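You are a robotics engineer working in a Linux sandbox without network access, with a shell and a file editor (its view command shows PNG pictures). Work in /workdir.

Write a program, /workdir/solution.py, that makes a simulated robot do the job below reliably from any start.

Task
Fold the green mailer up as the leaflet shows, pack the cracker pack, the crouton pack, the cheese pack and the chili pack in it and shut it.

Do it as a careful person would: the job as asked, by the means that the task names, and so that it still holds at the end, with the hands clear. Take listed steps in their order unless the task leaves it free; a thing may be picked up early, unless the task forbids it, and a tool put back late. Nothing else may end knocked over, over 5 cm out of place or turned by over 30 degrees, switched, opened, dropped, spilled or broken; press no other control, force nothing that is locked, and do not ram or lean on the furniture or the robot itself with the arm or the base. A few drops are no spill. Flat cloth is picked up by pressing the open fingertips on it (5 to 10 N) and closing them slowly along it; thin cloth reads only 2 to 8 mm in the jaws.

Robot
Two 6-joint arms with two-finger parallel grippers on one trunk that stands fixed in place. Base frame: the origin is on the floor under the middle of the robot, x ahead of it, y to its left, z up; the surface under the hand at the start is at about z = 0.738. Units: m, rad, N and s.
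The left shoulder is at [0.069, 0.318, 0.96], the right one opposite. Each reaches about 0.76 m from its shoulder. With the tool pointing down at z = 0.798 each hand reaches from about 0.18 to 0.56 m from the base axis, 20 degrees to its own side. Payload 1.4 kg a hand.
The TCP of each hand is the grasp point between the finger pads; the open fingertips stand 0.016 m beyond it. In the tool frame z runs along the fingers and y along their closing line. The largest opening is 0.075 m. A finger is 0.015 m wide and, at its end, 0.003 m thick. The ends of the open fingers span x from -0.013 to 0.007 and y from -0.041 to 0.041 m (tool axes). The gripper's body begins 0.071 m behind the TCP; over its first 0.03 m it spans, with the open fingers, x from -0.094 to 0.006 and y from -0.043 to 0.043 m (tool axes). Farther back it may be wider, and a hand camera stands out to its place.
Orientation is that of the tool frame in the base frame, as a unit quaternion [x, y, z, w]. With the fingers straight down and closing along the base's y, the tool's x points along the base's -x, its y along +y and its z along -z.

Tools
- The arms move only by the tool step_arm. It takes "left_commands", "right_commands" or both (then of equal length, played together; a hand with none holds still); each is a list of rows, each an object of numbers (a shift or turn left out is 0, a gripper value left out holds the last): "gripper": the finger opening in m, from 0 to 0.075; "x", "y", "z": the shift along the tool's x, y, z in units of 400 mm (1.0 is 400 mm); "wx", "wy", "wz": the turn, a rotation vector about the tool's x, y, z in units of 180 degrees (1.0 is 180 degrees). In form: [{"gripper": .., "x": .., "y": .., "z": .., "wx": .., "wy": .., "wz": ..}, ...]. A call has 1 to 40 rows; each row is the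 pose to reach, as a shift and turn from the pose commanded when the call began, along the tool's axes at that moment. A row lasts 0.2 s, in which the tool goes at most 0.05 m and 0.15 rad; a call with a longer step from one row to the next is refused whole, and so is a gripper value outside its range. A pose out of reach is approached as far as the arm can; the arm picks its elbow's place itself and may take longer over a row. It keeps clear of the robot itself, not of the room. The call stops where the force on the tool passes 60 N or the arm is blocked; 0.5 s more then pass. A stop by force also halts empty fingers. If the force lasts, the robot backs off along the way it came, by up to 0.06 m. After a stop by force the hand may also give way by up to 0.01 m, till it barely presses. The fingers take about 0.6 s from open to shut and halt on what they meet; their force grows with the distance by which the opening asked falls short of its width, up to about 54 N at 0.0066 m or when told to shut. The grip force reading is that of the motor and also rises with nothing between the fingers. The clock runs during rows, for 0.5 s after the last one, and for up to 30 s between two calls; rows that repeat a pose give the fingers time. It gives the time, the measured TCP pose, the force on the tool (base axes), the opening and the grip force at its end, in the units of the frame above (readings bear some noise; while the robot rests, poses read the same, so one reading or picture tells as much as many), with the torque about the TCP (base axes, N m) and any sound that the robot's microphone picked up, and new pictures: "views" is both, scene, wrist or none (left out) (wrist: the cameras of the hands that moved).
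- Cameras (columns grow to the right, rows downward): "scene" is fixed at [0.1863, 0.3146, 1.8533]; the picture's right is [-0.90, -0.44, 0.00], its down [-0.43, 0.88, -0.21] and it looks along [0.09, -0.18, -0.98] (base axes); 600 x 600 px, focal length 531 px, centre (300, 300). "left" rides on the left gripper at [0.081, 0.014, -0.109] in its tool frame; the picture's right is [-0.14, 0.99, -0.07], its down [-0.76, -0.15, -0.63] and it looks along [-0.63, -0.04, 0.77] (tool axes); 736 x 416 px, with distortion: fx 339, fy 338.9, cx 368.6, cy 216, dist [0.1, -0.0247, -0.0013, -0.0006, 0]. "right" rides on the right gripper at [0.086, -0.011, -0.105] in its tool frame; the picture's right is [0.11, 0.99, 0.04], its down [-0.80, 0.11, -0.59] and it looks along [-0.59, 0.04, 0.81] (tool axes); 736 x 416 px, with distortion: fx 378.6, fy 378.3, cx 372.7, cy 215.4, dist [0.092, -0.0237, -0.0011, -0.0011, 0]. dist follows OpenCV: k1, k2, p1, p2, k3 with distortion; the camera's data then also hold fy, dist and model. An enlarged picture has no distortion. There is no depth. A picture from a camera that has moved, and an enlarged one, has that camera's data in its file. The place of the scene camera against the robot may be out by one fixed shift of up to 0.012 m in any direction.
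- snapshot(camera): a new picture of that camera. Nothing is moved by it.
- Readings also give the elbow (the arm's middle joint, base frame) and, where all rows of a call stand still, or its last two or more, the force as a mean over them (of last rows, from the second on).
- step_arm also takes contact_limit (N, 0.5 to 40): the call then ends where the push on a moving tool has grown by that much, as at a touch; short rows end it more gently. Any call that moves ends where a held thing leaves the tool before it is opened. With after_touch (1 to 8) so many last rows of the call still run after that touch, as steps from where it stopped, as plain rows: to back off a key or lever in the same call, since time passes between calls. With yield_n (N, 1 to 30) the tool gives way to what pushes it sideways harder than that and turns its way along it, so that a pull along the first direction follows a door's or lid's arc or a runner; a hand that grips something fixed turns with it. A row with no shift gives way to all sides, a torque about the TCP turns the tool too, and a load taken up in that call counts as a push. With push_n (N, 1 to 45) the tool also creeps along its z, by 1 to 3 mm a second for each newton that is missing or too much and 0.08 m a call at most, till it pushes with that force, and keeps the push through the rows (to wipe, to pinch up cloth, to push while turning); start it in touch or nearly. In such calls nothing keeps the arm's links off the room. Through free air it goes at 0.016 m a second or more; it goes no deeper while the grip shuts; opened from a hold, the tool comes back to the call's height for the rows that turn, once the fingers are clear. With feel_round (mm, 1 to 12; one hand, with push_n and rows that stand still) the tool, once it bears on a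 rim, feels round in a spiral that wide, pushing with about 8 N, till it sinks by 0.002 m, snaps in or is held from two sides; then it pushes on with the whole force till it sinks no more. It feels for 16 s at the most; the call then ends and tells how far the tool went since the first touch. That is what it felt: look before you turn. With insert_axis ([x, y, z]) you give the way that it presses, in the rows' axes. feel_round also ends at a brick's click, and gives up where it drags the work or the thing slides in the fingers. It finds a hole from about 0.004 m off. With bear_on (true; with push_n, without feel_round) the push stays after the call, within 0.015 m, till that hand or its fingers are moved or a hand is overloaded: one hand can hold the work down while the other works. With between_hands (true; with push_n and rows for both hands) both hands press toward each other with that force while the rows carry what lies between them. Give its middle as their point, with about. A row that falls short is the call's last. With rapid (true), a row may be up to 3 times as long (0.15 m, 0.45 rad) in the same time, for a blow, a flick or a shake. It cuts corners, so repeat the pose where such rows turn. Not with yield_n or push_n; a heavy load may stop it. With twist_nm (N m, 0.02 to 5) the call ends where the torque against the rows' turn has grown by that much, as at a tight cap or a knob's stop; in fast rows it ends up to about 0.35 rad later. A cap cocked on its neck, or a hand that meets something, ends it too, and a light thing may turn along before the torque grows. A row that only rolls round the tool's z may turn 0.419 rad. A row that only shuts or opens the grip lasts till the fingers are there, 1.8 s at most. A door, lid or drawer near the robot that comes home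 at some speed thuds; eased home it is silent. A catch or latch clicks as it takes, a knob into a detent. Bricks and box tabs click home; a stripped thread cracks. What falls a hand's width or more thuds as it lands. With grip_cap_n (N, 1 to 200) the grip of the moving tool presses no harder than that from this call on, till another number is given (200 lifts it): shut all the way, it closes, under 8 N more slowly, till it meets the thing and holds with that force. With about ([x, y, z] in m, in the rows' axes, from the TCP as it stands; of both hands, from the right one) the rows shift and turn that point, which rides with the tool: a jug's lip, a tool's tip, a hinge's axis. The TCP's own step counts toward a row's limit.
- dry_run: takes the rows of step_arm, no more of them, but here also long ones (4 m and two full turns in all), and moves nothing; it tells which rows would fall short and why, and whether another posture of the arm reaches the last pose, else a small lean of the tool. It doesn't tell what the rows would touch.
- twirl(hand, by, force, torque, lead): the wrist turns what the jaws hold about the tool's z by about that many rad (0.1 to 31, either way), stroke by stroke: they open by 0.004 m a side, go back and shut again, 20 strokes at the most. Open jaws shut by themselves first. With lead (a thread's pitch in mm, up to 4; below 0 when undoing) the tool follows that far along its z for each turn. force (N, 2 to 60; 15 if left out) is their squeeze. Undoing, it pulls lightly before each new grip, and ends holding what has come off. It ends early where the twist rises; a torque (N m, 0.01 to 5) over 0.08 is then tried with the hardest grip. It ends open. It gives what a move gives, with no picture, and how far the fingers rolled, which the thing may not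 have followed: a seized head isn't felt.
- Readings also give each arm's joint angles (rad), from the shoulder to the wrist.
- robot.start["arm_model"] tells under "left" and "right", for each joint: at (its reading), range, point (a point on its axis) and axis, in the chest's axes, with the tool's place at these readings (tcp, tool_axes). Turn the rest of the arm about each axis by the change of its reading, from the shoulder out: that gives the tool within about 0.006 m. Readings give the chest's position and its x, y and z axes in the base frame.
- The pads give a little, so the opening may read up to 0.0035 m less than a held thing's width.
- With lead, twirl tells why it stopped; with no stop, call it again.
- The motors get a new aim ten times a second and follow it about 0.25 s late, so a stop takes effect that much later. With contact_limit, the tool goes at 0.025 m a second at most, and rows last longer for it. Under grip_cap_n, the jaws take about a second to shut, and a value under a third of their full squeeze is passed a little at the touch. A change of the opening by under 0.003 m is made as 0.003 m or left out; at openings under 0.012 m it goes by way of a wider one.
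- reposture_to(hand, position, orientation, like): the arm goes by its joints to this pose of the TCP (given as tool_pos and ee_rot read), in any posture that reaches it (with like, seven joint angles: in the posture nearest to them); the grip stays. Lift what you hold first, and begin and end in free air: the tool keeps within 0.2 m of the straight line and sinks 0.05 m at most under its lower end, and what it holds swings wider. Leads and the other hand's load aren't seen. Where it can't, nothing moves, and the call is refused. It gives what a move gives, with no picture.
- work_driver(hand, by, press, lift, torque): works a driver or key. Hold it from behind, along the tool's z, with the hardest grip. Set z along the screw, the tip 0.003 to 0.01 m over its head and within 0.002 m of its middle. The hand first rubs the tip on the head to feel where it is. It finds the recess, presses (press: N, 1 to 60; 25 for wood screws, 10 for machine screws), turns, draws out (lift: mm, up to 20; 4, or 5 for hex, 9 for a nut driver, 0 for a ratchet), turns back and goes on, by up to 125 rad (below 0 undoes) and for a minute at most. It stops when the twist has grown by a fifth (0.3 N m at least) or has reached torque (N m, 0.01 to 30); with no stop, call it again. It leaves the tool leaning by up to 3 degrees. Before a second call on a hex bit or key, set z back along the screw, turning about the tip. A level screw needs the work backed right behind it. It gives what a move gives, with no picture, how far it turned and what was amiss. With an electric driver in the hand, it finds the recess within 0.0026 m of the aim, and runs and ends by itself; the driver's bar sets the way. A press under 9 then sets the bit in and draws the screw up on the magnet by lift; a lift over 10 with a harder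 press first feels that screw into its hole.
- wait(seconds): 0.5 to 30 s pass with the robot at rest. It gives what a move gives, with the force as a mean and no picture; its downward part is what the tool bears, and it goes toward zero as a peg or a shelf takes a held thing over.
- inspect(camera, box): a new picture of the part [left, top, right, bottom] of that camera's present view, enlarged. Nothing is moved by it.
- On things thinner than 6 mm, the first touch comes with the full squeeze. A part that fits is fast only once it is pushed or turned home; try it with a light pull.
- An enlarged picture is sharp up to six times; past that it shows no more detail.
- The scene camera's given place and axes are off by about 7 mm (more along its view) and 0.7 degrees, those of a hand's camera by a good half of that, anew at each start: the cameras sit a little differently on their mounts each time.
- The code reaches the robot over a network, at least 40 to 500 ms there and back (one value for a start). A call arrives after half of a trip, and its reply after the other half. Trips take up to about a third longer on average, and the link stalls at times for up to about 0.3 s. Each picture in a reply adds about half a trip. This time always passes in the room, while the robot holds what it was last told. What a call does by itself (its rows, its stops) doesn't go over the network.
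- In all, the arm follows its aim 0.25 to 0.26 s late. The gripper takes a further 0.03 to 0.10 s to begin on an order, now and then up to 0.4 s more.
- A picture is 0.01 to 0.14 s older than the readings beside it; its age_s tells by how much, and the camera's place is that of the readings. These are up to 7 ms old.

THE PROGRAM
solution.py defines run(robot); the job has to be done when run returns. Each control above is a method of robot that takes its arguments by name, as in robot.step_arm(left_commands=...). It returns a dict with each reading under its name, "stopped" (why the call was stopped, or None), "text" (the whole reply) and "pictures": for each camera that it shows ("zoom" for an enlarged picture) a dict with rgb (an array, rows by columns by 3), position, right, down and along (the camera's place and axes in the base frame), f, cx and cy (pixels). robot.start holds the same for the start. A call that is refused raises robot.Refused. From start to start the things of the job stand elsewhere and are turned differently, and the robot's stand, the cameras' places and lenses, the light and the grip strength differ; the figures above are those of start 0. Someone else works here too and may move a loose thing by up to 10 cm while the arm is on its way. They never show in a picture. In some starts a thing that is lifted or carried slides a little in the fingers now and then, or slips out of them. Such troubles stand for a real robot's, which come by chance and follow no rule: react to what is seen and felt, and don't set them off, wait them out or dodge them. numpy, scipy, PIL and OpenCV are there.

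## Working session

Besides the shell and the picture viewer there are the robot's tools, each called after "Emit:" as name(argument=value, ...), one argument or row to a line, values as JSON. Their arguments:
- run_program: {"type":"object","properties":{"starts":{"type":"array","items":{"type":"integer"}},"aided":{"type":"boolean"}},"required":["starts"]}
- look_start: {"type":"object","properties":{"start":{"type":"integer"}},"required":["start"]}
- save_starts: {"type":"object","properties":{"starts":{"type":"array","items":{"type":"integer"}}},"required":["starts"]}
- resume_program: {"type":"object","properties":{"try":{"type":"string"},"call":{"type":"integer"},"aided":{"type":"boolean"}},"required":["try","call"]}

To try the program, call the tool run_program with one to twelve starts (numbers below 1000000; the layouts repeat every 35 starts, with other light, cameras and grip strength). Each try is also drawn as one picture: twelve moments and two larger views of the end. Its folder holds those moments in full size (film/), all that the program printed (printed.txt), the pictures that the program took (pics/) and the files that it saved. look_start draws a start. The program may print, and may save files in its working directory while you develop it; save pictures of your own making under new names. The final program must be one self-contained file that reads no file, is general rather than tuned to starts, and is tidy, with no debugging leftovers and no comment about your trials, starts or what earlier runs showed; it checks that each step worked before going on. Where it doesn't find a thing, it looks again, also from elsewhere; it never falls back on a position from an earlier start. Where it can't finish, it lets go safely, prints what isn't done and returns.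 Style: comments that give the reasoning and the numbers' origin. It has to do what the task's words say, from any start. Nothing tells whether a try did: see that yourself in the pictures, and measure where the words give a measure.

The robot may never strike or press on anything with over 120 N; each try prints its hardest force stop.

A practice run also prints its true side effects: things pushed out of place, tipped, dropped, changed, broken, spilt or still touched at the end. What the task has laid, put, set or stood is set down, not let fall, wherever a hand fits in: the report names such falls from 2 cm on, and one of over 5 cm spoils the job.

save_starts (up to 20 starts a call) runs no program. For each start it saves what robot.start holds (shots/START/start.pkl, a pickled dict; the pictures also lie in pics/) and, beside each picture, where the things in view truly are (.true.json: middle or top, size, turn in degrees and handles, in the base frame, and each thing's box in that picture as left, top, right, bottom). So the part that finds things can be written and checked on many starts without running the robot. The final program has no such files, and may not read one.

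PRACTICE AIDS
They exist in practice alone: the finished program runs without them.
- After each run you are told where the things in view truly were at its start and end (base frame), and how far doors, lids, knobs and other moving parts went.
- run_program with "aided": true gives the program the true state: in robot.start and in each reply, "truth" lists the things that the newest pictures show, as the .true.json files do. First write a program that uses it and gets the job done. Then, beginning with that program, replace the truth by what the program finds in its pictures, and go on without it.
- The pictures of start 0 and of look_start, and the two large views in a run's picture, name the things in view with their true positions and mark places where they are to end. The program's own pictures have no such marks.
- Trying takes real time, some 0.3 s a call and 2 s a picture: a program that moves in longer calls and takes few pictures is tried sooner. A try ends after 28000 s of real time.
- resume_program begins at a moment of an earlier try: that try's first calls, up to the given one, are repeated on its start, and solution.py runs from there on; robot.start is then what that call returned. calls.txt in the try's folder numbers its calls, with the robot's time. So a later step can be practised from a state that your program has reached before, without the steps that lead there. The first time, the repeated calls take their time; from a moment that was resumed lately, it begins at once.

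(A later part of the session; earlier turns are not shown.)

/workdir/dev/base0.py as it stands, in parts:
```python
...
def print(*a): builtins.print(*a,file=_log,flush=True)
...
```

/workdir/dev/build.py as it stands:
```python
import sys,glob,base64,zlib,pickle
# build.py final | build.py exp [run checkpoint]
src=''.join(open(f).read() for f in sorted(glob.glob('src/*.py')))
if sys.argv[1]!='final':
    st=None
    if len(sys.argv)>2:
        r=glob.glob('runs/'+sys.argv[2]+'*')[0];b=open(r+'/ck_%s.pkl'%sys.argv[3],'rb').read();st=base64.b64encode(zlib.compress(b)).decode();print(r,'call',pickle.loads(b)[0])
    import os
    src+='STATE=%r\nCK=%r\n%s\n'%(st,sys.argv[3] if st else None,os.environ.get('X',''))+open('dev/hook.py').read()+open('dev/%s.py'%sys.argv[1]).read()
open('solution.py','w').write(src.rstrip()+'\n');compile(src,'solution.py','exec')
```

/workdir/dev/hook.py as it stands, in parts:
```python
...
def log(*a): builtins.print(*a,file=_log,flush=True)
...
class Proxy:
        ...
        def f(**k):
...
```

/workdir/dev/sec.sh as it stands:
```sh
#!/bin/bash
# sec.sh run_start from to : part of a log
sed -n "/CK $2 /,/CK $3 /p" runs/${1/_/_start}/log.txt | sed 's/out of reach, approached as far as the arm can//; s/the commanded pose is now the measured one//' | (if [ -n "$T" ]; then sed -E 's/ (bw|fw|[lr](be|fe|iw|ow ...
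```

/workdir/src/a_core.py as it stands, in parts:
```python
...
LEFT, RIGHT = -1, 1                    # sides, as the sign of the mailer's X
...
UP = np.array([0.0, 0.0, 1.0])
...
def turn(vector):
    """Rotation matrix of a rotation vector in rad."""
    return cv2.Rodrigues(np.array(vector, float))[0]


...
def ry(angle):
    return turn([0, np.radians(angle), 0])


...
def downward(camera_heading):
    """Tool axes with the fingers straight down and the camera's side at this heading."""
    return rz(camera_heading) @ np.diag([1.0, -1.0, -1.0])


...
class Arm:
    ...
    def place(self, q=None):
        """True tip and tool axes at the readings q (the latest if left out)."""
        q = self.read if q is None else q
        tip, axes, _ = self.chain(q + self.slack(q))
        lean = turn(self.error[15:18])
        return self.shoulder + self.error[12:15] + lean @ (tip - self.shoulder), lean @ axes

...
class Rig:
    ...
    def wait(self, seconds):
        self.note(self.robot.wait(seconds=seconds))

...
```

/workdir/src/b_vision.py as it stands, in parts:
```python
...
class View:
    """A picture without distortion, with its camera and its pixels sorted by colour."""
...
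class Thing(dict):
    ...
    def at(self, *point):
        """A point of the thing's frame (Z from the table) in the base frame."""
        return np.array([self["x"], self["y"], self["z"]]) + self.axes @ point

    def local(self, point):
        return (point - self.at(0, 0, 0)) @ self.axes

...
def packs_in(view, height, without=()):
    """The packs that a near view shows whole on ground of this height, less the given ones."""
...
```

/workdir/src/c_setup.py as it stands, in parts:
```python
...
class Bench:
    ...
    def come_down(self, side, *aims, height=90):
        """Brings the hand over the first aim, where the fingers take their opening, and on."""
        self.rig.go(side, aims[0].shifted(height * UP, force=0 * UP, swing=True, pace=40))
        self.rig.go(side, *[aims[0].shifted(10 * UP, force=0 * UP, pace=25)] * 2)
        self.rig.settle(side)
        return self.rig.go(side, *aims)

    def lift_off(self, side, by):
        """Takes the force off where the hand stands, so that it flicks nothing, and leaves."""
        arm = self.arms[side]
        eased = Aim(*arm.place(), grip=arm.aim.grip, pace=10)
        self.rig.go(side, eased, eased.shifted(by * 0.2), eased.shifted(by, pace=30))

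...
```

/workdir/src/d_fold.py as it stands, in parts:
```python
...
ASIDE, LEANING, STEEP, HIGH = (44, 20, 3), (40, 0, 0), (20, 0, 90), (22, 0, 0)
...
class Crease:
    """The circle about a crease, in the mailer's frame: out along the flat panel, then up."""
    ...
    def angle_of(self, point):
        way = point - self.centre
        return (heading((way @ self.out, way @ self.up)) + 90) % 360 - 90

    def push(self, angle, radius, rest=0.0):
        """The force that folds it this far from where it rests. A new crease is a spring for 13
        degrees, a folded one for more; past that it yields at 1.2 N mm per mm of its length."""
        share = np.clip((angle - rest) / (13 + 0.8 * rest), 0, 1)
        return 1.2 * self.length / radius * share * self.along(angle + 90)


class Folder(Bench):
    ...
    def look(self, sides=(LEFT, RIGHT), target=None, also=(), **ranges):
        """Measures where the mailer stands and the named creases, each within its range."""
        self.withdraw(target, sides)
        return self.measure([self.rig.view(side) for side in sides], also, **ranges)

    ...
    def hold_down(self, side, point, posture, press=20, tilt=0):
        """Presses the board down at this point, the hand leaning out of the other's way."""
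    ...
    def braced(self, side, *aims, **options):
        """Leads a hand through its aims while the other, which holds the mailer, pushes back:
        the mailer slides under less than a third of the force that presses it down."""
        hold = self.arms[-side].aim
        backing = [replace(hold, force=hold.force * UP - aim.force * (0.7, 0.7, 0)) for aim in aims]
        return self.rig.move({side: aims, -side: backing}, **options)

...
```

```bash
cd /workdir && grep '^table' runs/062_start12/log.txt | cut -c1-300; V='^REAL|LIMIT' W=110 bash dev/sec.sh 062_12 survey laid | tail -n +3 | head -32; echo; K='l(be|fe|iw|ow|wt)' W=140 bash dev/sec.sh 062_2 lsR tray | grep -E 'CK|LOOK|roll_side:(20|21|22|23)|heard' | head -50
```

```text
table yaw -4 edge 277 leaflet 782 goal 380 0 -90 packs [array([524., 405.,  99.,  83.,  52.]), array([678., 174., 170.,  86.,  49.]), array([ 439., -220.,  140.,   61.,   43.]), array([ 341., -250.,  128.,   57.,   41.])]
 #65 approach:9 r tip[310 56 78] off[-1 0 1] w75 F[0.1 0.3 -1.1] d(8 -3 -1) 
 #67 pick:24 r tip[332 104 31] off[0 1 2] w75 F[-0.3 0.2 -2.3] d(8 -3 -1) 
 #69 pick:26 r tip[332 102 4] off[0 -1 -1] w75 F[0.1 -0.3 2.1] d(8 -3 -1) 
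 #70 pick:30 r tip[333 101 3] off[1 -2 -2] w37 F[0.3 -0.5 4.1] d(8 -3 -1) 
 #71 pick:32 r tip[334 99 16] off[2 -3 -4] w37 F[0.3 -0.4 4.9] d(8 -3 -1) 
 #72 carry:3 r tip[386 223 25] off[0 0 0] w37 F[-0.2 0.1 -0.5] d(8 -3 -1) 
 #73 set_down:6 r tip[386 223 14] off[0 0 1] w37 F[-0.3 0.4 -1.5] d(8 -3 -1) 
 #74 set_down:6 r tip[385 224 10] off[0 1 1] w37 F[-0.2 0.1 -0.9] d(8 -3 -1) 
 #75 set_down:6 r tip[385 224 6] off[-1 1 1] w37 F[-0.3 0.4 -1.6] d(8 -3 -1) 
 #76 set_down:6 r tip[384 223 3] off[-1 1 2] w37 F[-0.2 0.4 -1.8] d(8 -3 -1) 
 #77 set_down:6 r tip[385 224 3] off[-1 1 6] w37 F[-0.6 1.3 -5. ] d(8 -3 -1) 
 #78 set_down:9 r tip[386 224 3] off[0 2 3] w75 F[-0.5 0.5 -2.5] d(8 -3 -1) 
 #79 set_down:11 r tip[387 221 29] off[2 -1 -3] w75 F[-0.1 -0.3 1.6] d(8 -3 -1) 
 #80 set_aside:19 r tip[387 222 91] off[1 0 -4] w75 F[0. -0.5 1.8] d(8 -3 -1) 
 #81 approach:9 r tip[247 125 78] off[-1 1 1] w75 F[0.2 0.1 -0.2] d(8 -3 -1) 
 #83 pick:24 r tip[257 175 32] off[-2 1 3] w75 F[-0.2 0.3 -2.3] d(8 -3 -1) 
 #87 pick:26 r tip[260 174 7] off[1 0 2] w75 F[-0.2 0.1 -0.6] d(8 -3 -1) 
 #88 pick:30 r tip[260 173 6] off[2 -1 1] w43 F[-0.1 0. 0.3] d(8 -3 -1) 
 #89 pick:32 r tip[263 171 16] off[4 -3 -4] w43 F[-0.2 -0.1 2. ] d(8 -3 -1) 
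 #90 carry:3 r tip[310 306 27] off[0 0 2] w43 F[-0.2 0.3 -0.9] d(8 -3 -1) 
 #91 set_down:6 r tip[309 307 16] off[-1 0 3] w43 F[-0.1 0.3 -0.9] d(8 -3 -1) 
 #92 set_down:6 r tip[311 307 11] off[0 0 2] w43 F[-0.2 0.1 -0.6] d(8 -3 -1) 
 #93 set_down:6 r tip[311 307 7] off[0 0 2] w43 F[-0.2 0.3 -0.9] d(8 -3 -1) 
 #94 set_down:6 r tip[310 307 6] off[-1 0 5] w43 F[-0.3 0.6 -1.9] d(8 -3 -1) 
 #95 set_down:9 r tip[310 306 6] off[-1 -1 2] w75 F[-0. 0.3 -0.6] d(8 -3 -1) 
 #96 set_down:11 r tip[312 304 33] off[1 -2 -3] w75 F[0.2 -0.3 1.8] d(8 -3 -1) 
 #97 set_aside:19 r tip[312 306 92] off[2 -1 -3] w75 F[0.1 -0.3 1.4] d(8 -3 -1) 
 #99 approach:9 l tip[-178 128 74] off[2 1 1] w75 F[-0.6 1.1 -1.3] d(8 -3 -1) 
 #103 sweep:4 l tip[-229 -385 242] off[0 0 1] w75 F[-0. 0. -0.1] d(8 -3 -1) 
 #106 sweep:4 l tip[-163 -254 242] off[1 -1 0] w75 F[-0.1 0.1 1.6] d(8 -3 -1) 
 #109 sweep:4 l tip[-29 -195 240] off[1 -1 -2] w75 F[-0.2 0.2 2.1] d(8 -3 -1) 
TROUBLE a pack is no longer to be seen

CK lsR #407 t=899 est(381.4 69.8 -95.1) d(-5.4 -10.8 -1.9 2.1) tilt0 fw=78/77 rfe=92/92 rbe=?/97 row=1/10 rwt=14/25 riw=36/0 
LOOK 1.7s #410 t=900 est(382.7 61.6 -93.0) d(-6.7 -2.6 -1.9 -0.0) tilt0 fw=78/76 rfe=92/92 rbe=?/97 row=1/-4 rwt=14/40 riw=36/12 
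LOOK 0.4s #455 t=988 est(395.4 0.7 -90.5) d(-8.4 -1.7 -1.9 -0.5) tilt0 fw=87/85 bw=88/88 l=-1/0 rfe=88/92 rbe=89/97 row=0/-4 rwt=13/40 riw=3
 #463 roll_side:20 l tip[-95 28 17] off[5 3 5] w21 F[0.1 2.4 -18.2] d(3 -7 -1) rbe=88 rfe=87 riw=36 rwt=13
 #464 roll_side:21 l tip[-97 23 10] off[-2 -2 -2] w22 F[-0.5 -0.4 -23.4] d(4 -7 -1) rbe=88 rfe=87 riw=36 rwt=13
 #465 roll_side:20 l tip[-96 29 17] off[4 4 5] w17 F[-0.1 0.6 -15.4] d(4 -7 -1) rbe=88 rfe=87 riw=36 rwt=13
 #466 roll_side:21 l tip[-99 22 10] off[-4 -3 -2] w21 F[0.2 0.8 -30.9] d(4 -7 -1) rbe=88 rfe=86 riw=36 rwt=13
 #467 roll_side:20 l tip[-99 30 19] off[0 5 7] w9 F[1.4 2.8 -20.1] d(4 -7 -1) rbe=88 rfe=87 riw=36 rwt=13
   > 468 heard: click, click
 #468 roll_side:21 l tip[-98 23 8] off[-3 -2 -4] w20 F[-0.4 -0.4 -34.4] d(4 -7 -1) rbe=88 rfe=87 riw=36 rwt=13
 #469 roll_side:23 l tip[-100 31 18] off[0 6 6] w9 F[1.5 1.7 -15.4] d(4 -7 -1) rbe=88 rfe=87 riw=36 rwt=13
CK lw #473 t=1049 est(395.4 0.7 -90.5) d(-7.4 -3.7 -1.9 -1.5) tilt0 fw=88/88 bw=88/88 rfe=?/92 rbe=88/97 row=?/-4 rwt=?/40 riw=?/12 
LOOK 0.5s #475 t=1050 est(394.7 -0.5 -91.9) d(-6.7 -2.5 -1.9 -0.1) tilt0 fw=88/88 bw=88/88 l=-1/-2 rfe=?/92 rbe=88/97 row=?/-2 rwt=?/36 riw=
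 #481 roll_side:20 r tip[102 22 8] off[3 -3 -4] w2 F[0.1 0.5 -15.6] d(3 -6 -0) rbe=91 rfe=90 riw=51 rwt=13
 #482 roll_side:21 r tip[97 18 6] off[2 -7 -6] w20 F[1.6 -0.5 -24.4] d(3 -6 -0) rbe=92 rfe=90 riw=51 rwt=13
 #483 roll_side:20 r tip[102 22 9] off[2 -3 -3] w2 F[0.2 0.1 -16. ] d(3 -6 -0) rbe=91 rfe=92 riw=51 rwt=13
 #484 roll_side:21 r tip[99 17 2] off[4 -8 -10] w20 F[1.7 -1.3 -27.9] d(3 -6 -0) rbe=92 rfe=90 riw=51 rwt=13
 #485 roll_side:20 r tip[102 23 9] off[2 -2 -3] w2 F[0.3 -0.2 -14.8] d(3 -6 -0) rbe=91 rfe=92 riw=51 rwt=13
 #486 roll_side:21 r tip[100 17 2] off[4 -8 -10] w20 F[2.2 -2.6 -31.5] d(3 -6 -0) rbe=92 rfe=90 riw=51 rwt=13
LOOK 0.4s #491 t=1117 est(395.3 0.8 -92.0) d(-6.3 -4.8 -1.9 0.0) tilt0 fw=90/88 bw=88/88 rfe=?/92 rbe=95/97 row=?/-1 rwt=?/24 riw=?/15 
 #496 roll_side:20 r tip[103 18 9] off[4 -7 -3] w2 F[0.1 1.8 -17.6] d(5 -6 0) rbe=91 rfe=91 riw=53 rwt=13
 #497 roll_side:21 r tip[98 14 5] off[3 -11 -7] w20 F[1.3 1.2 -26.5] d(5 -6 0) rbe=94 rfe=92 riw=53 rwt=13
 #498 roll_side:20 r tip[102 19 9] off[3 -6 -3] w2 F[0.4 1. -15.9] d(5 -5 0) rbe=92 rfe=92 riw=53 rwt=13
 #499 roll_side:21 r tip[98 14 2] off[2 -11 -10] w20 F[2.3 -0.5 -28.5] d(5 -5 0) rbe=96 rfe=93 riw=53 rwt=13
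 #500 roll_side:20 r tip[102 20 9] off[3 -5 -3] w2 F[0.5 0.7 -16.1] d(5 -5 0) rbe=92 rfe=92 riw=53 rwt=13
 #501 roll_side:21 r tip[99 14 2] off[4 -11 -10] w20 F[2.1 0. -35.4] d(5 -5 0) rbe=95 rfe=93 riw=53 rwt=13
LOOK 0.3s #506 t=1182 est(395.6 0.2 -91.6) d(-5.6 -4.2 -1.9 -0.4) tilt0 fw=91/88 bw=88/88 rfe=?/92 rbe=95/97 rwt=?/23 riw=?/15 
 #512 roll_side:20 r tip[104 18 8] off[4 -7 -4] w2 F[0. 1.4 -15.2] d(4 -6 -0) rbe=91 rfe=91 riw=53 rwt=13
 #513 roll_side:21 r tip[98 15 4] off[3 -10 -8] w20 F[1.2 1. -25.3] d(4 -6 -0) rbe=93 rfe=91 riw=53 rwt=13
 #514 roll_side:20 r tip[103 20 8] off[3 -5 -4] w2 F[-0.1 1.5 -16.3] d(4 -6 -0) rbe=91 rfe=92 riw=53 rwt=13
 #515 roll_side:21 r tip[100 15 1] off[5 -10 -11] w20 F[1.5 0.1 -29.6] d(4 -6 -0) rbe=93 rfe=91 riw=53 rwt=13
 #516 roll_side:20 r tip[104 21 8] off[4 -4 -4] w2 F[0.1 0.1 -14.4] d(4 -6 -0) rbe=91 rfe=92 riw=53 rwt=13
 #517 roll_side:21 r tip[101 16 1] off[6 -9 -11] w20 F[1.6 -0.9 -33.8] d(4 -6 -0) rbe=93 rfe=91 riw=53 rwt=13
```

```bash
cd /workdir && ls runs/062_start12/pics/*.png | tail -14 | xargs -n1 basename | tr '\n' ' '; cat dev/mont.py; sed -n '/^class Pack/,$p' src/b_vision.py
```

```text
069_left.png 072_right.png 076_right.png 082_right.png 100_right.png 121_left.png 124_left.png 126_left.png 127_right.png 129_left.png 130_right.png 132_left.png 133_right.png 134_scene.png import sys,glob,cv2,numpy as np
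# usage: mont.py run pattern cols size [slice]
run=sorted(glob.glob('runs/*'))[-1] if sys.argv[1]=='-' else glob.glob('runs/'+sys.argv[1]+'*')[0]
f=sorted(glob.glob(run+'/'+sys.argv[2]));cols=int(sys.argv[3]);s=int(sys.argv[4])
if len(sys.argv)>5: f=eval('f['+sys.argv[5]+']') if ':' in sys.argv[5] else [f[int(i)] for i in sys.argv[5].split(',')]
ims=[]
for x in f:
    im=cv2.imread(x);im=cv2.resize(im,(s,int(s*im.shape[0]/im.shape[1])),interpolation=cv2.INTER_AREA)
    cv2.putText(im,x.split('/')[-1][:-4],(3,14),0,.5,(0,0,0),3);cv2.putText(im,x.split('/')[-1][:-4],(3,14),0,.5,(0,255,255),1);ims.append(im)
H=max(i.shape[0] for i in ims);ims=[np.pad(i,((0,H-i.shape[0]),(0,0),(0,0))) for i in ims]
while len(ims)%cols: ims.append(0*ims[0])
cv2.imwrite('tmp/z.png',np.vstack([np.hstack(ims[i:i+cols]) for i in range(0,len(ims),cols)]));print(run,len(f))
class Pack(Thing):
    """A pack lying flat, its length along its X."""

    def draw(self, view):
        corners = np.array([self.at(x * self["length"], y * self["width"], z) for x in (-0.5, 0.5)
                            for y in (-0.5, 0.5) for z in (0, PACK_HEIGHT)])
        hull = cv2.convexHull(np.int32(16 * view.pixels(corners)))
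        return cv2.fillPoly(np.zeros(view.mask.shape, np.uint8), [hull], 1, shift=4)


def outlines_of(mask):
    return cv2.findContours(np.uint8(mask), cv2.RETR_EXTERNAL, cv2.CHAIN_APPROX_NONE)[0]


def pack_around(points, height):
    """The smallest pack that covers these points of the table."""
    (x, y), (a, b), yaw = cv2.minAreaRect(np.float32(points)[:, :2].copy())
    return Pack(x=x, y=y, z=height, yaw=yaw + 90 * (b > a), length=max(a, b), width=min(a, b))


def packs_in(view, height, without=()):
    """The packs that a near view shows whole on ground of this height, less the given ones."""
    clear = view.free
    for pack in without:
        clear = clear * (1 - cv2.dilate(pack.draw(view), np.ones((11, 11))))
    vivid = cv2.morphologyEx(view.vivid * clear, cv2.MORPH_OPEN, np.ones((3, 3)))
    packs = []
    for outline in outlines_of(cv2.morphologyEx(vivid, cv2.MORPH_CLOSE, np.ones((5, 5)))):
        hull = cv2.convexHull(outline)
        pack = pack_around([view.spot(pixel, height + PACK_HEIGHT) for pixel in hull[:, 0]], height)
        if 25 < pack["width"] and pack["length"] < 130:
            blob = copy(view)
            blob.mask, blob.known = cv2.fillPoly(0 * vivid, [hull], 1), clear
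            pack = pack.fitted([blob], STANCE + ("length", "width"), (4, 2))
            if pack["width"] > pack["length"]:
                pack.update(length=pack["width"], width=pack["length"], yaw=pack["yaw"] + 90)
            if (45 < pack["length"] < 90 and 30 < pack["width"] < 58
                    and pack.mismatch([blob]) < 0.06 * blob.mask.sum()):
                packs.append(pack)
    return packs


class Table:
    """A map of the table: where it is bare, and where things of a pack's colour and size lie."""

    def __init__(self, views, blank):
        self.grid = table_grid(blank["z"])
        total, top, vivid = np.zeros((3, *self.grid.shape[:2]))
        for view in views:
            # Steep, near views count most; the scene camera, which is uncalibrated, least.
            away = view.position - self.grid
            weight = (away[..., 2] / np.sum(away ** 2, -1) * 400) ** 2 * (1 if view.arm else 0.01)
            total += weight * view.sample(view.free, self.grid)
            top += weight * view.sample(np.maximum(view.wood, view.vivid), self.grid)
            vivid += weight * view.sample(view.vivid, self.grid + UP * PACK_HEIGHT / 2)
        covered = np.uint8(panel_at(blank.local(self.grid)) >= 0) | (vivid > 0.4 * total)
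        self.top = cv2.morphologyEx(np.uint8(top > 0.6 * total) | covered, cv2.MORPH_CLOSE,
                                    np.ones((5, 5)))
        self.packs = []
        for outline in outlines_of(cv2.morphologyEx(np.uint8(vivid > 0.4 * total), cv2.MORPH_CLOSE,
                                                    np.ones((3, 3)))):
            pack = pack_around(self.grid[outline[:, 0, 1], outline[:, 0, 0]], blank["z"])
            near = np.linalg.norm(self.grid - pack.at(0, 0, 0), axis=-1)
            if (20 < pack["width"] and 35 < pack["length"] < 125 and self.top[near < 70].mean() > 0.6
                    and np.linalg.norm(blank.local(pack.at(0, 0, 0))) < 620):
                self.packs.append(pack)
                self.top[near < pack["width"] / 2] = 1
        self.find_strip(total > 0, blank)

    def find_strip(self, seen, blank):
        """The widest free strip before the robot: from the table's edge to the leaflet."""
        middle = blank.at(0, 60, 0)
        others = self.grid[seen & (cv2.morphologyEx(1 - self.top, cv2.MORPH_OPEN,
                                                    np.ones((7, 7))) > 0)]
        strips = []
        for yaw in range(-45, 46):
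            ahead, aside = ((others - middle) @ rz(yaw)).T[:2]
            ahead = np.append(ahead[np.abs(aside) < 280], (-400, 500))
            near, far = ahead[ahead < 0].max(), ahead[ahead > 0].min()
            strips.append((far - near, yaw, near, far))
        _, self.yaw, near, far = max(strips)
        self.ahead = rz(self.yaw)[:, 0]
        self.edge, self.leaflet = middle @ self.ahead + (near, far)

    def room(self, points):
        """How far points lie within the table's top."""
        return self.depth_in(self.top, points)

    def clearance(self, mailers, points):
        """How far points lie from the mailer in any of these poses."""
        return self.depth_in(1 - np.max([mailer.shadow(self.grid) for mailer in mailers], 0), points)

    def depth_in(self, area, points):
        cells = np.int32((np.array(points) - self.grid[0, 0]) / CELL + 0.5)
        return CELL * cv2.distanceTransform(area, cv2.DIST_L2, 5)[cells[..., 1], cells[..., 0]]
```

```bash
cd /workdir && python3 dev/mont.py 062_start12 'pics/*_left.png' 2 480 -7,-6,-5,-4 && sed -n '1,/^class Pack/p' src/b_vision.py
```

```text
runs/062_start12 4
# ---------------------------------------------------------------- seeing the mailer

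class View:
    """A picture without distortion, with its camera and its pixels sorted by colour."""

    def __init__(self, picture, arm=None):
        self.lens = np.array([[picture["f"], 0, picture["cx"] - 0.5],
                              [0, picture.get("fy", picture["f"]), picture["cy"] - 0.5],
                              [0, 0, 1]])
        self.rgb = np.ascontiguousarray(picture["rgb"], np.uint8)
        if picture.get("dist") is not None:
            self.rgb = cv2.undistort(self.rgb, self.lens, np.array(picture["dist"], float))
        self.arm = arm
        self.given = (arm and arm.read, 1000 * np.array(picture["position"]),
                      np.array([picture["right"], picture["down"], picture["along"]]).T)
        self.place_camera()
        self.free = np.float32(self.rgb.any(-1))        # what the hand itself doesn't hide
        for part in hand_shape(arm.width, 4)[:3] if arm else ():
            tip, axes = arm.place()
            cv2.fillPoly(self.free, [cv2.convexHull(np.int32(self.pixels(tip + part @ axes.T)))], 0)
        self.sort_pixels()

    def sort_pixels(self):
        """Sets the masks of the board, the table, the packs, and of what tells of the board."""
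        # Of their summed channels, the board has about 0.12 more green than red, and the table
        # and the board's cut edges at least 0.14 more red than blue.
        red, green, blue = cv2.split(cv2.GaussianBlur(self.rgb.astype(np.float32), (0, 0), 0.7))
        total = red + green + blue + 20
        warmth = (red - blue) / total
        greenness = (green - red) / total * ((warmth < 0.17) & (green > blue))
        board = np.median(np.append(greenness[greenness > 0.065], 0.12))
        self.mask = np.float32(np.clip((greenness / board - 0.25) / 0.3, 0, 1))
        known = np.uint8((self.mask > 0.5) | (warmth > 0.07))
        known = cv2.erode(cv2.dilate(known, np.ones((5, 5))), np.ones((7, 7))) * self.free
        # In log colour ratios, the wood, grey things and their blends lie within 0.05 of one
        # line, and the packs' yellow, orange, red and blue 0.15 to 1 away from it.
        logs = np.log(cv2.GaussianBlur(self.rgb.astype(np.float32), (0, 0), 1) + 10)
        ratios = logs[..., :2] - logs[..., 1:]
        wood = np.median(np.vstack([ratios[(known > 0) & (self.mask < 0.1)], [0.25, 0.25]]), 0)
        share = np.clip(ratios @ wood / (wood @ wood), 0, 1.15)
        vivid = np.linalg.norm(ratios - share[..., None] * wood, axis=-1) > 0.125
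        self.wood = np.float32(share > 0.6) * self.free
        self.vivid = np.float32(vivid & (self.mask < 0.3)) * self.free
        # What is neither board nor table (the robot, a pack) may hide either, and tells nothing.
        packs = cv2.dilate(cv2.erode(self.vivid, np.ones((7, 7))), np.ones((13, 13)))
        self.known = known * (1 - packs)

    def place_camera(self):
        self.position, self.axes = self.arm.camera(*self.given) if self.arm else self.given[1:]

    def pixels(self, points):
        local = (points - self.position) @ self.axes
        depth = np.maximum(local[..., 2:], 10)
        return local[..., :2] / depth * np.diag(self.lens)[:2] + self.lens[:2, 2]

    def spot(self, pixel, height):
        """The point at this height that a pixel shows."""
        ray = self.axes @ np.linalg.solve(self.lens, (*pixel, 1))
        return self.position + ray * (height - self.position[2]) / min(ray[2], -1e-3)

    def sample(self, image, points):
        """The image's values at a grid of points; 0 outside the picture."""
        return cv2.remap(image, self.pixels(points).astype(np.float32), None, cv2.INTER_LINEAR)


def blank_panels():
    """The die-cut as measured in pictures of the flat blank: for each panel its parent, the
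    way it extends from its crease, the crease's distance that way, and its outline. X runs
    along the mailer to its right and Y toward the lid, from the middle of its floor."""
    def both(*half):
        return list(half) + [(-x, y) for x, y in reversed(half)]

    panels = {
        "floor": (None, None, None, both((103.2, -64), (103.2, 64))),
        "front wall": ("floor", (0, -1), 64, both(
            (100, -64), (100, -126.4), (11, -126.4), (9.5, -121), (4, -116))),
        "back wall": ("floor", (0, 1), 64, both((100, 64), (100, 127.1))),
        "lid": ("back wall", (0, 1), 127.1, both((92.2, 127.1), (92.2, 251.7))),
        "tuck flap": ("lid", (0, 1), 251.7, both(
            (87.7, 251.7), (87.7, 290), (82, 302.5), (69, 309.6))),
    }
    ear = [(100, 66.3), (155, 66.3), (159.5, 71.7), (159.5, 109), (134, 123), (100, 125.3)]
    for side, word in SIDE_NAME.items():
        for name, parent, crease, outline in (
                ("front ear", "front wall", 100, [(x, -y) for x, y in ear]),
                ("back ear", "back wall", 100, ear),
                ("outer wall", "floor", 103.2,
                 [(103.2, -65.3), (166.3, -65.3), (166.3, 65.3), (103.2, 65.3)]),
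                ("wall top", word + " outer wall", 166.3,
                 [(166.3, -63), (173.1, -61), (173.1, 61), (166.3, 63)]),
                ("inner wall", word + " wall top", 173.1,
                 [(173.1, -61), (233.8, -58), (233.8, 58), (173.1, 61)]),
                ("lid wing", "lid", 92.2,
                 [(92.2, 130), (102, 131.8), (109.3, 135.5), (120, 144), (130, 156), (146, 182),
                  (146, 226.5), (92.2, 246)])):
            panels[word + " " + name] = (parent, (side, 0), crease,
                                         [(side * x, y) for x, y in outline])
    return panels


BOARD = 3.0
PANELS = blank_panels()
OUTLINES = [np.array([(x, y, 0) for x, y in panel[3]], float) for panel in PANELS.values()]
CORNERS = np.concatenate(OUTLINES)
PANEL_NUMBERS = np.arange(len(PANELS))[:, None]
PANEL_MAP = np.full((701, 701), -1, np.int32)    # the panel at each mm of the flat blank
for _index, _outline in enumerate(OUTLINES):
    cv2.fillPoly(PANEL_MAP, [np.int32(16 * (_outline[:, :2] + 350))], _index, shift=4)


def panel_at(points):
    cells = np.clip(points[..., :2] + 350.5, 0, 700).astype(int)
    return PANEL_MAP[cells[..., 1], cells[..., 0]]


def cut_edges():
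    """The cut edges in short pieces, and the slots: their panels, corners and outward directions."""
    names, pieces = list(PANELS), []
    for index, outline in enumerate(OUTLINES):
        sense = np.sign(cv2.contourArea(np.float32(outline[:, :2]), oriented=True))
        for a, b in zip(outline, np.roll(outline, -1, 0)):
            length = np.linalg.norm(b - a)
            out = sense * np.cross(b - a, UP) / length
            marks = np.linspace(a, b, int(length / 10) + 2)
            for c, d in zip(marks, marks[1:]):
                other = panel_at((c + d) / 2 + 2 * out)
                if other < 0 or not (PANELS[names[other]][0] == names[index]
                                     or PANELS[names[index]][0] == names[other]):
                    half = UP * BOARD / 2
                    pieces.append((index, [c - half, d - half, d + half, c + half], out))
    slot = np.array([(94.9, 21, 1.5), (98.5, 21, 1.5), (98.5, 46.3, 1.5), (94.9, 46.3, 1.5)])
    pieces += [(0, slot * (x, y, 1), UP) for x in (-1, 1) for y in (-1, 1)]
    return [np.array(column) for column in zip(*pieces)]


EDGE_PANEL, EDGE_CORNERS, EDGE_OUT = cut_edges()
STANCE = ("x", "y", "yaw")
POSE = ("x", "y", "z", "roll", "pitch", "yaw")


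class Thing(dict):
    """The values that describe a thing (z is the table's height), found by drawing it as a
    view would show it and comparing that with the view's mask."""

    def __missing__(self, name):
        return 0.0

    def but(self, changes):
        return type(self)({**self, **changes})

    @property
    def axes(self):
        return rx(self["roll"]) @ ry(self["pitch"]) @ rz(self["yaw"])

    def at(self, *point):
        """A point of the thing's frame (Z from the table) in the base frame."""
        return np.array([self["x"], self["y"], self["z"]]) + self.axes @ point

    def local(self, point):
        return (point - self.at(0, 0, 0)) @ self.axes

    def aim(self, point, axes, force=(0, 0, 0), **more):
        """An aim given in the thing's frame."""
        return Aim(self.at(*point), self.axes @ axes, self.axes @ force, **more)

    def misfit(self, views, blur):
        """The difference between drawing and pictures, smoothed over blur pixels."""
        parts = []
        for view in views:
            gap = (self.draw(view) - view.mask) * view.known
            gap = cv2.resize(gap, None, fx=1 / blur, fy=1 / blur, interpolation=cv2.INTER_AREA)
            parts.append(blur * cv2.GaussianBlur(gap, (0, 0), 1).ravel())
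        return np.concatenate(parts)

    def mismatch(self, views, blur=2):
        """About the number of pixels that the drawing gets wrong."""
        return float(np.sum(self.misfit(views, blur) ** 2))

    def scanned(self, views, choices, blur=3):
        """This thing with that one of the choices of changes that the views bear out best."""
        return min(map(self.but, choices), key=lambda thing: thing.mismatch(views, blur))

    def fitted(self, views, names, blurs=(8, 4, 2)):
        """This thing with the named values fitted to the views, from coarse to fine."""
        # Each unit moves the outline by about a millimetre.
        units = np.array([0.3 if name in POSE[3:] else 1.0 for name in names])
        best = self

        def moved(by):
            return best.but({name: best[name] + d for name, d in zip(names, by * units)})

        for blur in blurs:
            gap = best.misfit(views, blur)
            for _ in range(8):
                slopes = np.array([moved(d).misfit(views, blur) - moved(-d).misfit(views, blur)
                                   for d in np.eye(len(names)) * blur / 4]) / (blur / 2)
                # The damping leaves alone what the views don't show.
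                step = -np.linalg.solve(slopes @ slopes.T + np.eye(len(names)) / blur, slopes @ gap)
                trials = [(thing.misfit(views, blur), thing)
                          for thing in (moved(step * gain) for gain in (0.5, 1, 2))]
                trial_gap, trial = min(trials, key=lambda pair: pair[0] @ pair[0])
                if trial_gap @ trial_gap >= gap @ gap:
                    break
                gap, best = trial_gap, trial
                if np.abs(step).max() < blur / 10:
                    break
        return best


class Mailer(Thing):
    """The mailer's pose and, under each panel's name, how far its crease is folded."""

    def frames(self):
        """The turns and the shifts that take the flat blank's points to each panel."""
        frames = {"floor": (self.axes, self.at(0, 0, BOARD / 2))}
        for name, (parent, way, crease, _) in list(PANELS.items())[1:]:
            axes, shift = frames[parent]
            pivot = crease * np.array([*way, 0])
            folded = axes @ turn(np.radians(self[name]) * np.array([way[1], -way[0], 0]))
            frames[name] = (folded, shift + (axes - folded) @ pivot)
        return [np.array(column) for column in zip(*frames.values())]

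    def crossed(self, starts, ends):
        """For each panel and each of these lines, whether the line passes through the panel."""
        axes, shifts = self.frames()
        starts, ends = ((points - shifts[:, None]) @ axes for points in (starts, ends))
        share = starts[..., 2] / (starts[..., 2] - ends[..., 2] + 1e-9)
        hits = panel_at(starts + share[..., None] * (ends - starts))
        return (hits == PANEL_NUMBERS) & (share > 0) & (share < 1)

    def draw(self, view):
        """1 where the view would show the green faces, else 0."""
        axes, shifts = self.frames()
        image = np.zeros(view.mask.shape, np.uint8)
        for outline, frame, shift in zip(OUTLINES, axes, shifts):
            for face in (-BOARD / 2, BOARD / 2):
                corners = view.pixels((outline + face * UP) @ frame.T + shift)
                cv2.fillPoly(image, [np.int32(16 * corners)], 1, shift=4)
        # Cut edges are tan. One shows if it faces the camera and no other panel lies between.
        quads = EDGE_CORNERS @ axes[EDGE_PANEL].transpose(0, 2, 1) + shifts[EDGE_PANEL, None]
        eyes = np.einsum("pi,pij->pj", view.position - shifts, axes)
        facing = np.sum((eyes[EDGE_PANEL] - EDGE_CORNERS.mean(1)) * EDGE_OUT, 1) > 0
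        quads, others = quads[facing], EDGE_PANEL[facing] != PANEL_NUMBERS
        hidden = (self.crossed(quads.mean(1), view.position) & others).any(0)
        if not hidden.all():
            cv2.fillPoly(image, np.int32(16 * view.pixels(quads[~hidden])), 0, shift=4)
        return image

    def doubt(self, views):
        """The share of its drawing that the views don't show as board; all, if they hide it."""
        drawn = [self.draw(view) * view.known for view in views]
        green = sum(np.sum(part * view.mask) for part, view in zip(drawn, views))
        return 1 - green / max(sum(map(np.sum, drawn)), 4000)

    def in_way_of(self, aim):
        """Whether the hand would come within 3 mm of a raised panel at this aim."""
        for part in hand_shape(aim.grip, 3):
            corners = aim.tip + part @ aim.axes.T
            corners[:, 2] = np.maximum(corners[:, 2], self["z"] + 2 * BOARD)
            if self.crossed(*corners[np.triu_indices(len(part), 1), :]).any():
                return True
        return False

    def shadow(self, grid):
        """1 in the cells of a map of the table that the mailer covers, else 0."""
        image = np.zeros(grid.shape[:2], np.uint8)
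        for outline, axes, shift in zip(OUTLINES, *self.frames()):
            cells = (outline @ axes.T + shift - grid[0, 0])[:, :2] / CELL
            cv2.fillPoly(image, [np.int32(16 * cells)], 1, shift=4)
        return image


CELL = 5.0                             # of the maps of the table seen from above


def table_grid(height):
    x, y = np.meshgrid(np.arange(-150, 1100, CELL), np.arange(-750, 950, CELL))
    return np.dstack([x, y, np.full_like(x, height)])


def find_blank(view, height):
    """Searches the whole table for the flat blank; None if the view shows too little of it."""
    grid = table_grid(height)
    votes = view.sample((2 * view.mask - 1) * view.known, grid)
    reach = int(350 / CELL)
    x, y = np.meshgrid(*[CELL * np.arange(-reach, reach + 1)] * 2)
    found = []
    for yaw in range(-270, 90, 4):
        shape = np.float32(panel_at(np.dstack([x, y, 0 * x]) @ rz(yaw)) >= 0)
        pattern = 2 * shape - cv2.dilate(shape, np.ones((7, 7)))
        _, score, _, (column, row) = cv2.minMaxLoc(cv2.matchTemplate(votes, pattern, cv2.TM_CCORR))
        found.append((score / np.abs(pattern).sum(), yaw, *grid[row + reach, column + reach]))
    score, yaw, x, y, z = max(found)
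    return Mailer(x=x, y=y, z=z, yaw=yaw) if score > 0.35 else None


def sight_blank(view, guess):
    """The flat blank's place and axes in the camera's frame; None if it doesn't fit well."""
    for start in (guess, None):
        start = start or find_blank(view, guess["z"])
        if start:
            seen = start.fitted([view], STANCE, (16,)).fitted([view], POSE)
            if np.sum(seen.draw(view) * view.known) > 15000 and seen.doubt([view]) < 0.04:
                return (seen.at(0, 0, 0) - view.position) @ view.axes, view.axes.T @ seen.axes
    return None


def calibrate(arms, batches):
    """Sets the arms' errors so that all sightings of a batch agree on one blank, lying level.

    A batch is a list of (view, place, axes) as sight_blank gives them. Returns the last blank."""
    def seen(view, place, axes):
        view.place_camera()
        return view.position + view.axes @ place, view.axes @ axes

    def gaps(values):
        for arm, error in zip(arms, np.split(values[:count], 2)):
            arm.error = error * ERROR_SIZE
        rows = [values[:count]]
        for batch, (x, y, yaw) in zip(batches, values[count + 1:].reshape(-1, 3)):
            for place, axes in (seen(*sighting) for sighting in batch):
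                # One sighting is good to about 1 mm and 0.2 degrees; wild ones count less.
                gap = np.r_[place - (x, y, values[count]), turn_of(axes @ rz(-yaw)) / 0.0035]
                rows.append(gap / (1 + gap @ gap / 25) ** 0.25)
        return np.concatenate(rows)

    count = 2 * len(ERROR_SIZE)
    firsts = [seen(*batch[0]) for batch in batches]
    start = np.concatenate([arm.error / ERROR_SIZE for arm in arms] + [firsts[0][0][2:]]
                           + [(*place[:2], heading(axes[:, 0])) for place, axes in firsts])
    values = start + least_squares(lambda d: gaps(start + d), 0 * start, method="lm",
                                   ftol=1e-3).x
    gaps(values)
    return Mailer(x=values[-3], y=values[-2], z=values[count], yaw=wrap(values[-1] + 90) - 90)


# ---------------------------------------------------------------- seeing the table and the packs

PACK_HEIGHT = 17.0                     # all four, within 2 mm


class Pack(Thing):
```

View /workdir/tmp/z.png

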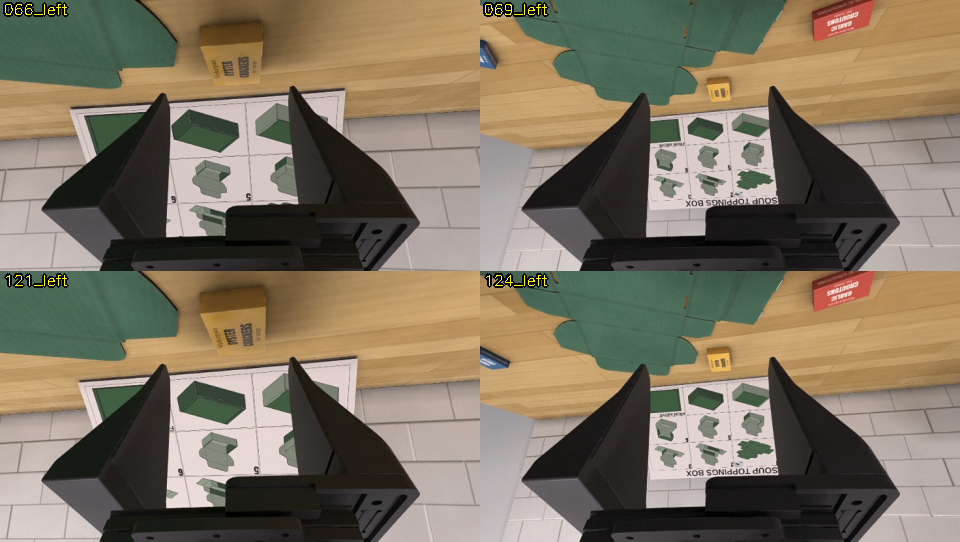

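```bash
cd /workdir && ls tmp/*.py | tr '\n' ' '; cat runs/062_start12/pics/121_left.json | head -c 600; echo; cat > tmp/pk.py <<'E'
import glob,json,sys
exec(''.join(open(f).read() for f in sorted(glob.glob('src/*.py'))))
def load(f):
    j=json.load(open(f[:-4]+'.json'));j=dict(j);j['rgb']=cv2.imread(f)[...,::-1]
    return View(j)
if __name__=='__main__':
    ims=[]
    for n in('066','121','124'):
        v=load('runs/062_start12/pics/%s_left.png'%n)
        logs = np.log(cv2.GaussianBlur(v.rgb.astype(np.float32), (0, 0), 1) + 10);r=logs[..., :2] - logs[..., 1:]
        x=v.rgb[...,::-1].copy();x[v.vivid>0]=(255,0,255);ims.append(x[:200,220:520])
        print(n,'wood',np.median(r[20:100,450:600].reshape(-1,2),0),'top',np.median(r[70:110,330:390].reshape(-1,2),0),'side',np.median(r[35:50,330:390].reshape(-1,2),0),[dict((k,round(float(a))) for k,a in p.items()) for p in packs_in(v,738)])
    cv2.imwrite('tmp/z.png',np.hstack(ims))
E
python3 tmp/pk.py
```

```text
tmp/c.py tmp/col.py tmp/ev.py tmp/fit.py tmp/g.py tmp/geo.py tmp/pnp.py tmp/rect.py tmp/rect2.py tmp/s1.py tmp/t1.py tmp/t2.py tmp/t3.py tmp/t4.py tmp/t5.py tmp/t6.py tmp/t7.py tmp/t8.py tmp/t9.py {"position": [0.4704, 0.2109, 0.8585], "right": [0.2266, 0.9739, 0.0132], "down": [0.188, -0.057, 0.9805], "along": [0.9557, -0.2198, -0.196], "f": 348.7, "cx": 359.0, "cy": 208.6, "fy": 348.5, "dist": [0.0795, -0.0237, 0.0008, -0.0007, 0], "model": "radial", "age_s": 0.044}
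066 wood [0.20164824 0.36706495] top [0.23622179 0.47396088] side [0.31942916 0.6983205 ] []
121 wood [0.2019589 0.3703866] top [0.23558426 0.4913764 ] side [0.32138968 0.7193203 ] []
124 wood [0.23470259 0.37282896] top [0.07082868 0.30781293] side [-0.318882    0.17945385] [{'x': 652, 'y': 177, 'z': 738, 'yaw': 173, 'length': 77, 'width': 47}, {'x': 505, 'y': 401, 'z': 738, 'yaw': 100, 'length': 79, 'width': 53}]
```

View /workdir/tmp/z.png

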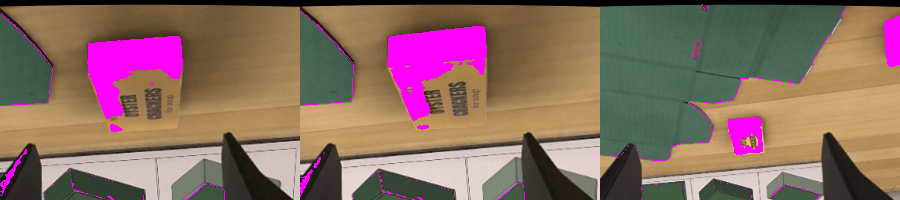

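```bash
cd /workdir && cp -r src tmp/src_062 && cat > dev/e63.py <<'E'
def main(job):
    self=job;side=LEFT
    crease = Crease((-35, -64, 1.5), (0, -1, 0), 200);radius=62.4
    self.hold_down(RIGHT, (10, 0), ASIDE, 24)
    def st(tag):
        a=self.arms[side];p,R=a.place();M=self.mailer;t=PX.T['green mailer'];d=M.local(np.array(t['centre'])*1000)
        e=M.local(p)+(M.axes.T@R)[:,1]*37*np.sign((M.axes.T@R)[:,1]@crease.out)
        log(tag,'t%.1f'%PX.last['t'],'pad',e,'a%.1f'%crease.angle_of(e+1.5*UP),'F',push(job,side),'fw',PX.T['green mailer front wall']['now'] if 'green mailer front wall' in PX.fresh else '?','d',d[:2])
    def mk(lean):
        along = np.cross(UP, crease.out)
        axes = turn(np.radians(lean) * along) @ ry(-8) @ downward(180)
        pad = 37 * axes[:, 1] * np.sign(axes[:, 1] @ crease.out)
        to_hold = self.mailer.local(self.arms[-side].aim.tip) - crease.at(0, radius)
        slant = 0.6 * along * (to_hold @ along) / np.linalg.norm(to_hold)
        def aim(angle, push, down=0.0, back=0,pace=6):
            force = bool(push) * crease.push(angle, radius, 0) + push * (slant - crease.along(angle))
            return self.mailer.aim(crease.at(angle, radius + back) - pad - 1.5 * UP, axes,force - down * UP, grip=74, pace=pace)
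        return aim
    for N in (12,7):
        aim=mk(5)
        self.come_down(side, *[aim(0, 0, 2.5, 7)] * 3, height=45);st('land')
        self.braced(side, aim(0, N, 2.5));st('push')
        self.braced(side, aim(0, N, 1));st('ease')
        for a in (2,4,6,8,10):
            self.braced(side, aim(a, N));st('a%d'%a)
            if a in(4,8): self.rig.wait(2);st(' wait')
        self.lift_off(side, self.mailer.axes @ (15 * crease.out + (20 * side, 0, 30)))
        self.look([LEFT],front_wall=(0,30))
    aim=mk(5);N=12
    self.come_down(side, *[aim(0, 0, 2.5, 7)] * 3, height=45);st('land')
    self.braced(side, aim(0, N, 2.5));st('push')
    self.braced(side, aim(25, N,pace=47),aim(45, N*.7,pace=47));st('fast')
    self.rig.wait(2);st(' wait')
    self.lift_off(side, self.mailer.axes @ (15 * crease.out + (20 * side, 0, 30)));st('end')
E
python3 dev/build.py e63 062_start1/ laid || python3 - <<'E'
print('fail')
E
```

```text
failTraceback (most recent call last):
  File "/workdir/dev/build.py", line 7, in <module>
    r=glob.glob('runs/'+sys.argv[2]+'*')[0];b=open(r+'/ck_%s.pkl'%sys.argv[3],'rb').read();st=base64.b64encode(zlib.compress(b)).decode();print(r,'call',pickle.loads(b)[0])
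                                              ~~~~^^^^^^^^^^^^^^^^^^^^^^^^^^^^^^^^^
NotADirectoryError: [Errno 20] Not a directory: 'runs/062_start1/lk_229.pkz/ck_laid.pkl'
```

```bash
cd /workdir && sed -i "s#glob.glob('runs/'+sys.argv\[2\]+'\*')\[0\]#sorted(glob.glob('runs/'+sys.argv[2]+'*'))[0]#" dev/build.py && python3 dev/build.py e63 062_start1 laid
```

```text
runs/062_start1 call 160
```

Emit:
resume_program(
  try="062_start1",
  call=160,
  aided=true,
)

```text
start 1: the program ran to its end; ended at 394 s after 48 calls; force stops 0; side effects: tb box is still touched; picture: runs/063_start1/film.png
truly, at the start (base frame, m): green mailer middle [0.351, 0.107, 0.749], turned -67.0 degrees; cracker pack middle [0.536, -0.257, 0.756], turned 66.0 degrees; green mailer inside top [0.355, 0.109, 0.751], turned -67.0 degrees; crouton pack middle [0.457, 0.395, 0.756], turned 153.0 degrees; cheese pack middle [0.299, 0.473, 0.756], turned -127.0 degrees; chili pack middle [0.622, 0.021, 0.756], turned 104.0 degrees; green mailer left inner wall middle [0.273, 0.296, 0.749], turned to 0.0 degrees (shut 90.0, open 0.0); green mailer left wall top middle [0.286, 0.264, 0.749], turned to 0.0 degrees (shut 90.0, open 0.0); green mailer left outer wall middle [0.299, 0.232, 0.749], turned to 0.0 degrees (shut 90.0, open 0.0); green mailer left back ear middle [0.389, 0.262, 0.749], turned to 0.0 degrees (shut 90.0, open 0.0); green mailer left front ear middle [0.215, 0.19, 0.749], turned to -0.0 degrees (shut 90.0, open 0.0); green mailer left lid wing middle [0.483, 0.287, 0.749], turned to 0.0 degrees (shut 90.0, open 0.0); green mailer back wall middle [0.439, 0.144, 0.749], turned to -0.0 degrees (shut 90.0, open 0.0); green mailer front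 wall middle [0.263, 0.071, 0.749], turned to 0.0 degrees (shut 90.0, open 0.0); green mailer lid middle [0.526, 0.18, 0.749], turned to 0.0 degrees (shut 90.0, open 0.0); green mailer tuck flap middle [0.609, 0.214, 0.749], turned to -0.0 degrees (shut 90.0, open 0.0)
truly, at the end (base frame, m): green mailer middle [0.386, -0.002, 0.749], turned -94.0 degrees; cracker pack middle [0.402, -0.357, 0.756], turned -9.0 degrees; green mailer inside top [0.39, -0.002, 0.751], turned -94.0 degrees; crouton pack middle [0.457, 0.395, 0.756], turned 153.0 degrees; cheese pack middle [0.299, 0.473, 0.756], turned -127.0 degrees; chili pack middle [0.57, 0.452, 0.756], turned 106.0 degrees; green mailer back wall middle [0.482, -0.008, 0.749], turned to 0.0 degrees (shut 90.0, open 0.0); green mailer front wall middle [0.291, 0.005, 0.749], turned to 0.0 degrees (shut 90.0, open 0.0); green mailer right outer wall middle [0.377, -0.136, 0.749], turned to 0.2 degrees (shut 90.0, open 0.0); green mailer right front ear middle [0.284, -0.124, 0.749], turned to 0.0 degrees (shut 90.0, open 0.0); green mailer left front ear middle [0.301, 0.133, 0.749], turned to 0.0 degrees (shut 90.0, open 0.0); green mailer left outer wall middle [0.395, 0.133, 0.749], turned to 0.1 degrees (shut 90.0, open 0.0); green mailer right wall top middle [0.375, -0.171, 0.749], turned to 0.0 degrees (shut 90.0, open 0.0); green mailer left wall top middle [0.398, 0.168, 0.749], turned to -0.0 degrees (shut 90.0, open 0.0); green mailer left back ear middle [0.489, 0.12, 0.749], turned to 0.1 degrees (shut 90.0, open 0.0); green mailer right inner wall middle [0.373, -0.205, 0.75], turned to 0.0 degrees (shut 90.0, open 0.0)
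truly, parts that move: green mailer left inner wall turns from 90 (shut) to 0 (open) degrees: 0 at the start, 0 to 0 on the way, -0 at the end; green mailer left wall top turns from 90 (shut) to 0 (open) degrees: 0 at the start, 0 to 0 on the way, -0 at the end; green mailer left outer wall turns from 90 (shut) to 0 (open) degrees: 0 at the start, 0 to 0.1 on the way, 0.1 at the end; green mailer left back ear turns from 90 (shut) to 0 (open) degrees: 0 at the start, 0 to 0.1 on the way, 0.1 at the end; green mailer left front ear turns from 90 (shut) to 0 (open) degrees: -0 at the start, -0 to -0 on the way, 0 at the end; green mailer left lid wing turns from 90 (shut) to 0 (open) degrees: 0 at the start, 0 to 0 on the way, 0 at the end; green mailer back wall turns from 90 (shut) to 0 (open) degrees: -0 at the start, -0 to -0 on the way, 0 at the end; green mailer front wall turns from 90 (shut) to 0 (open) degrees: 0 at the start, 0 to 6.8 on the way, 0 at the end
```

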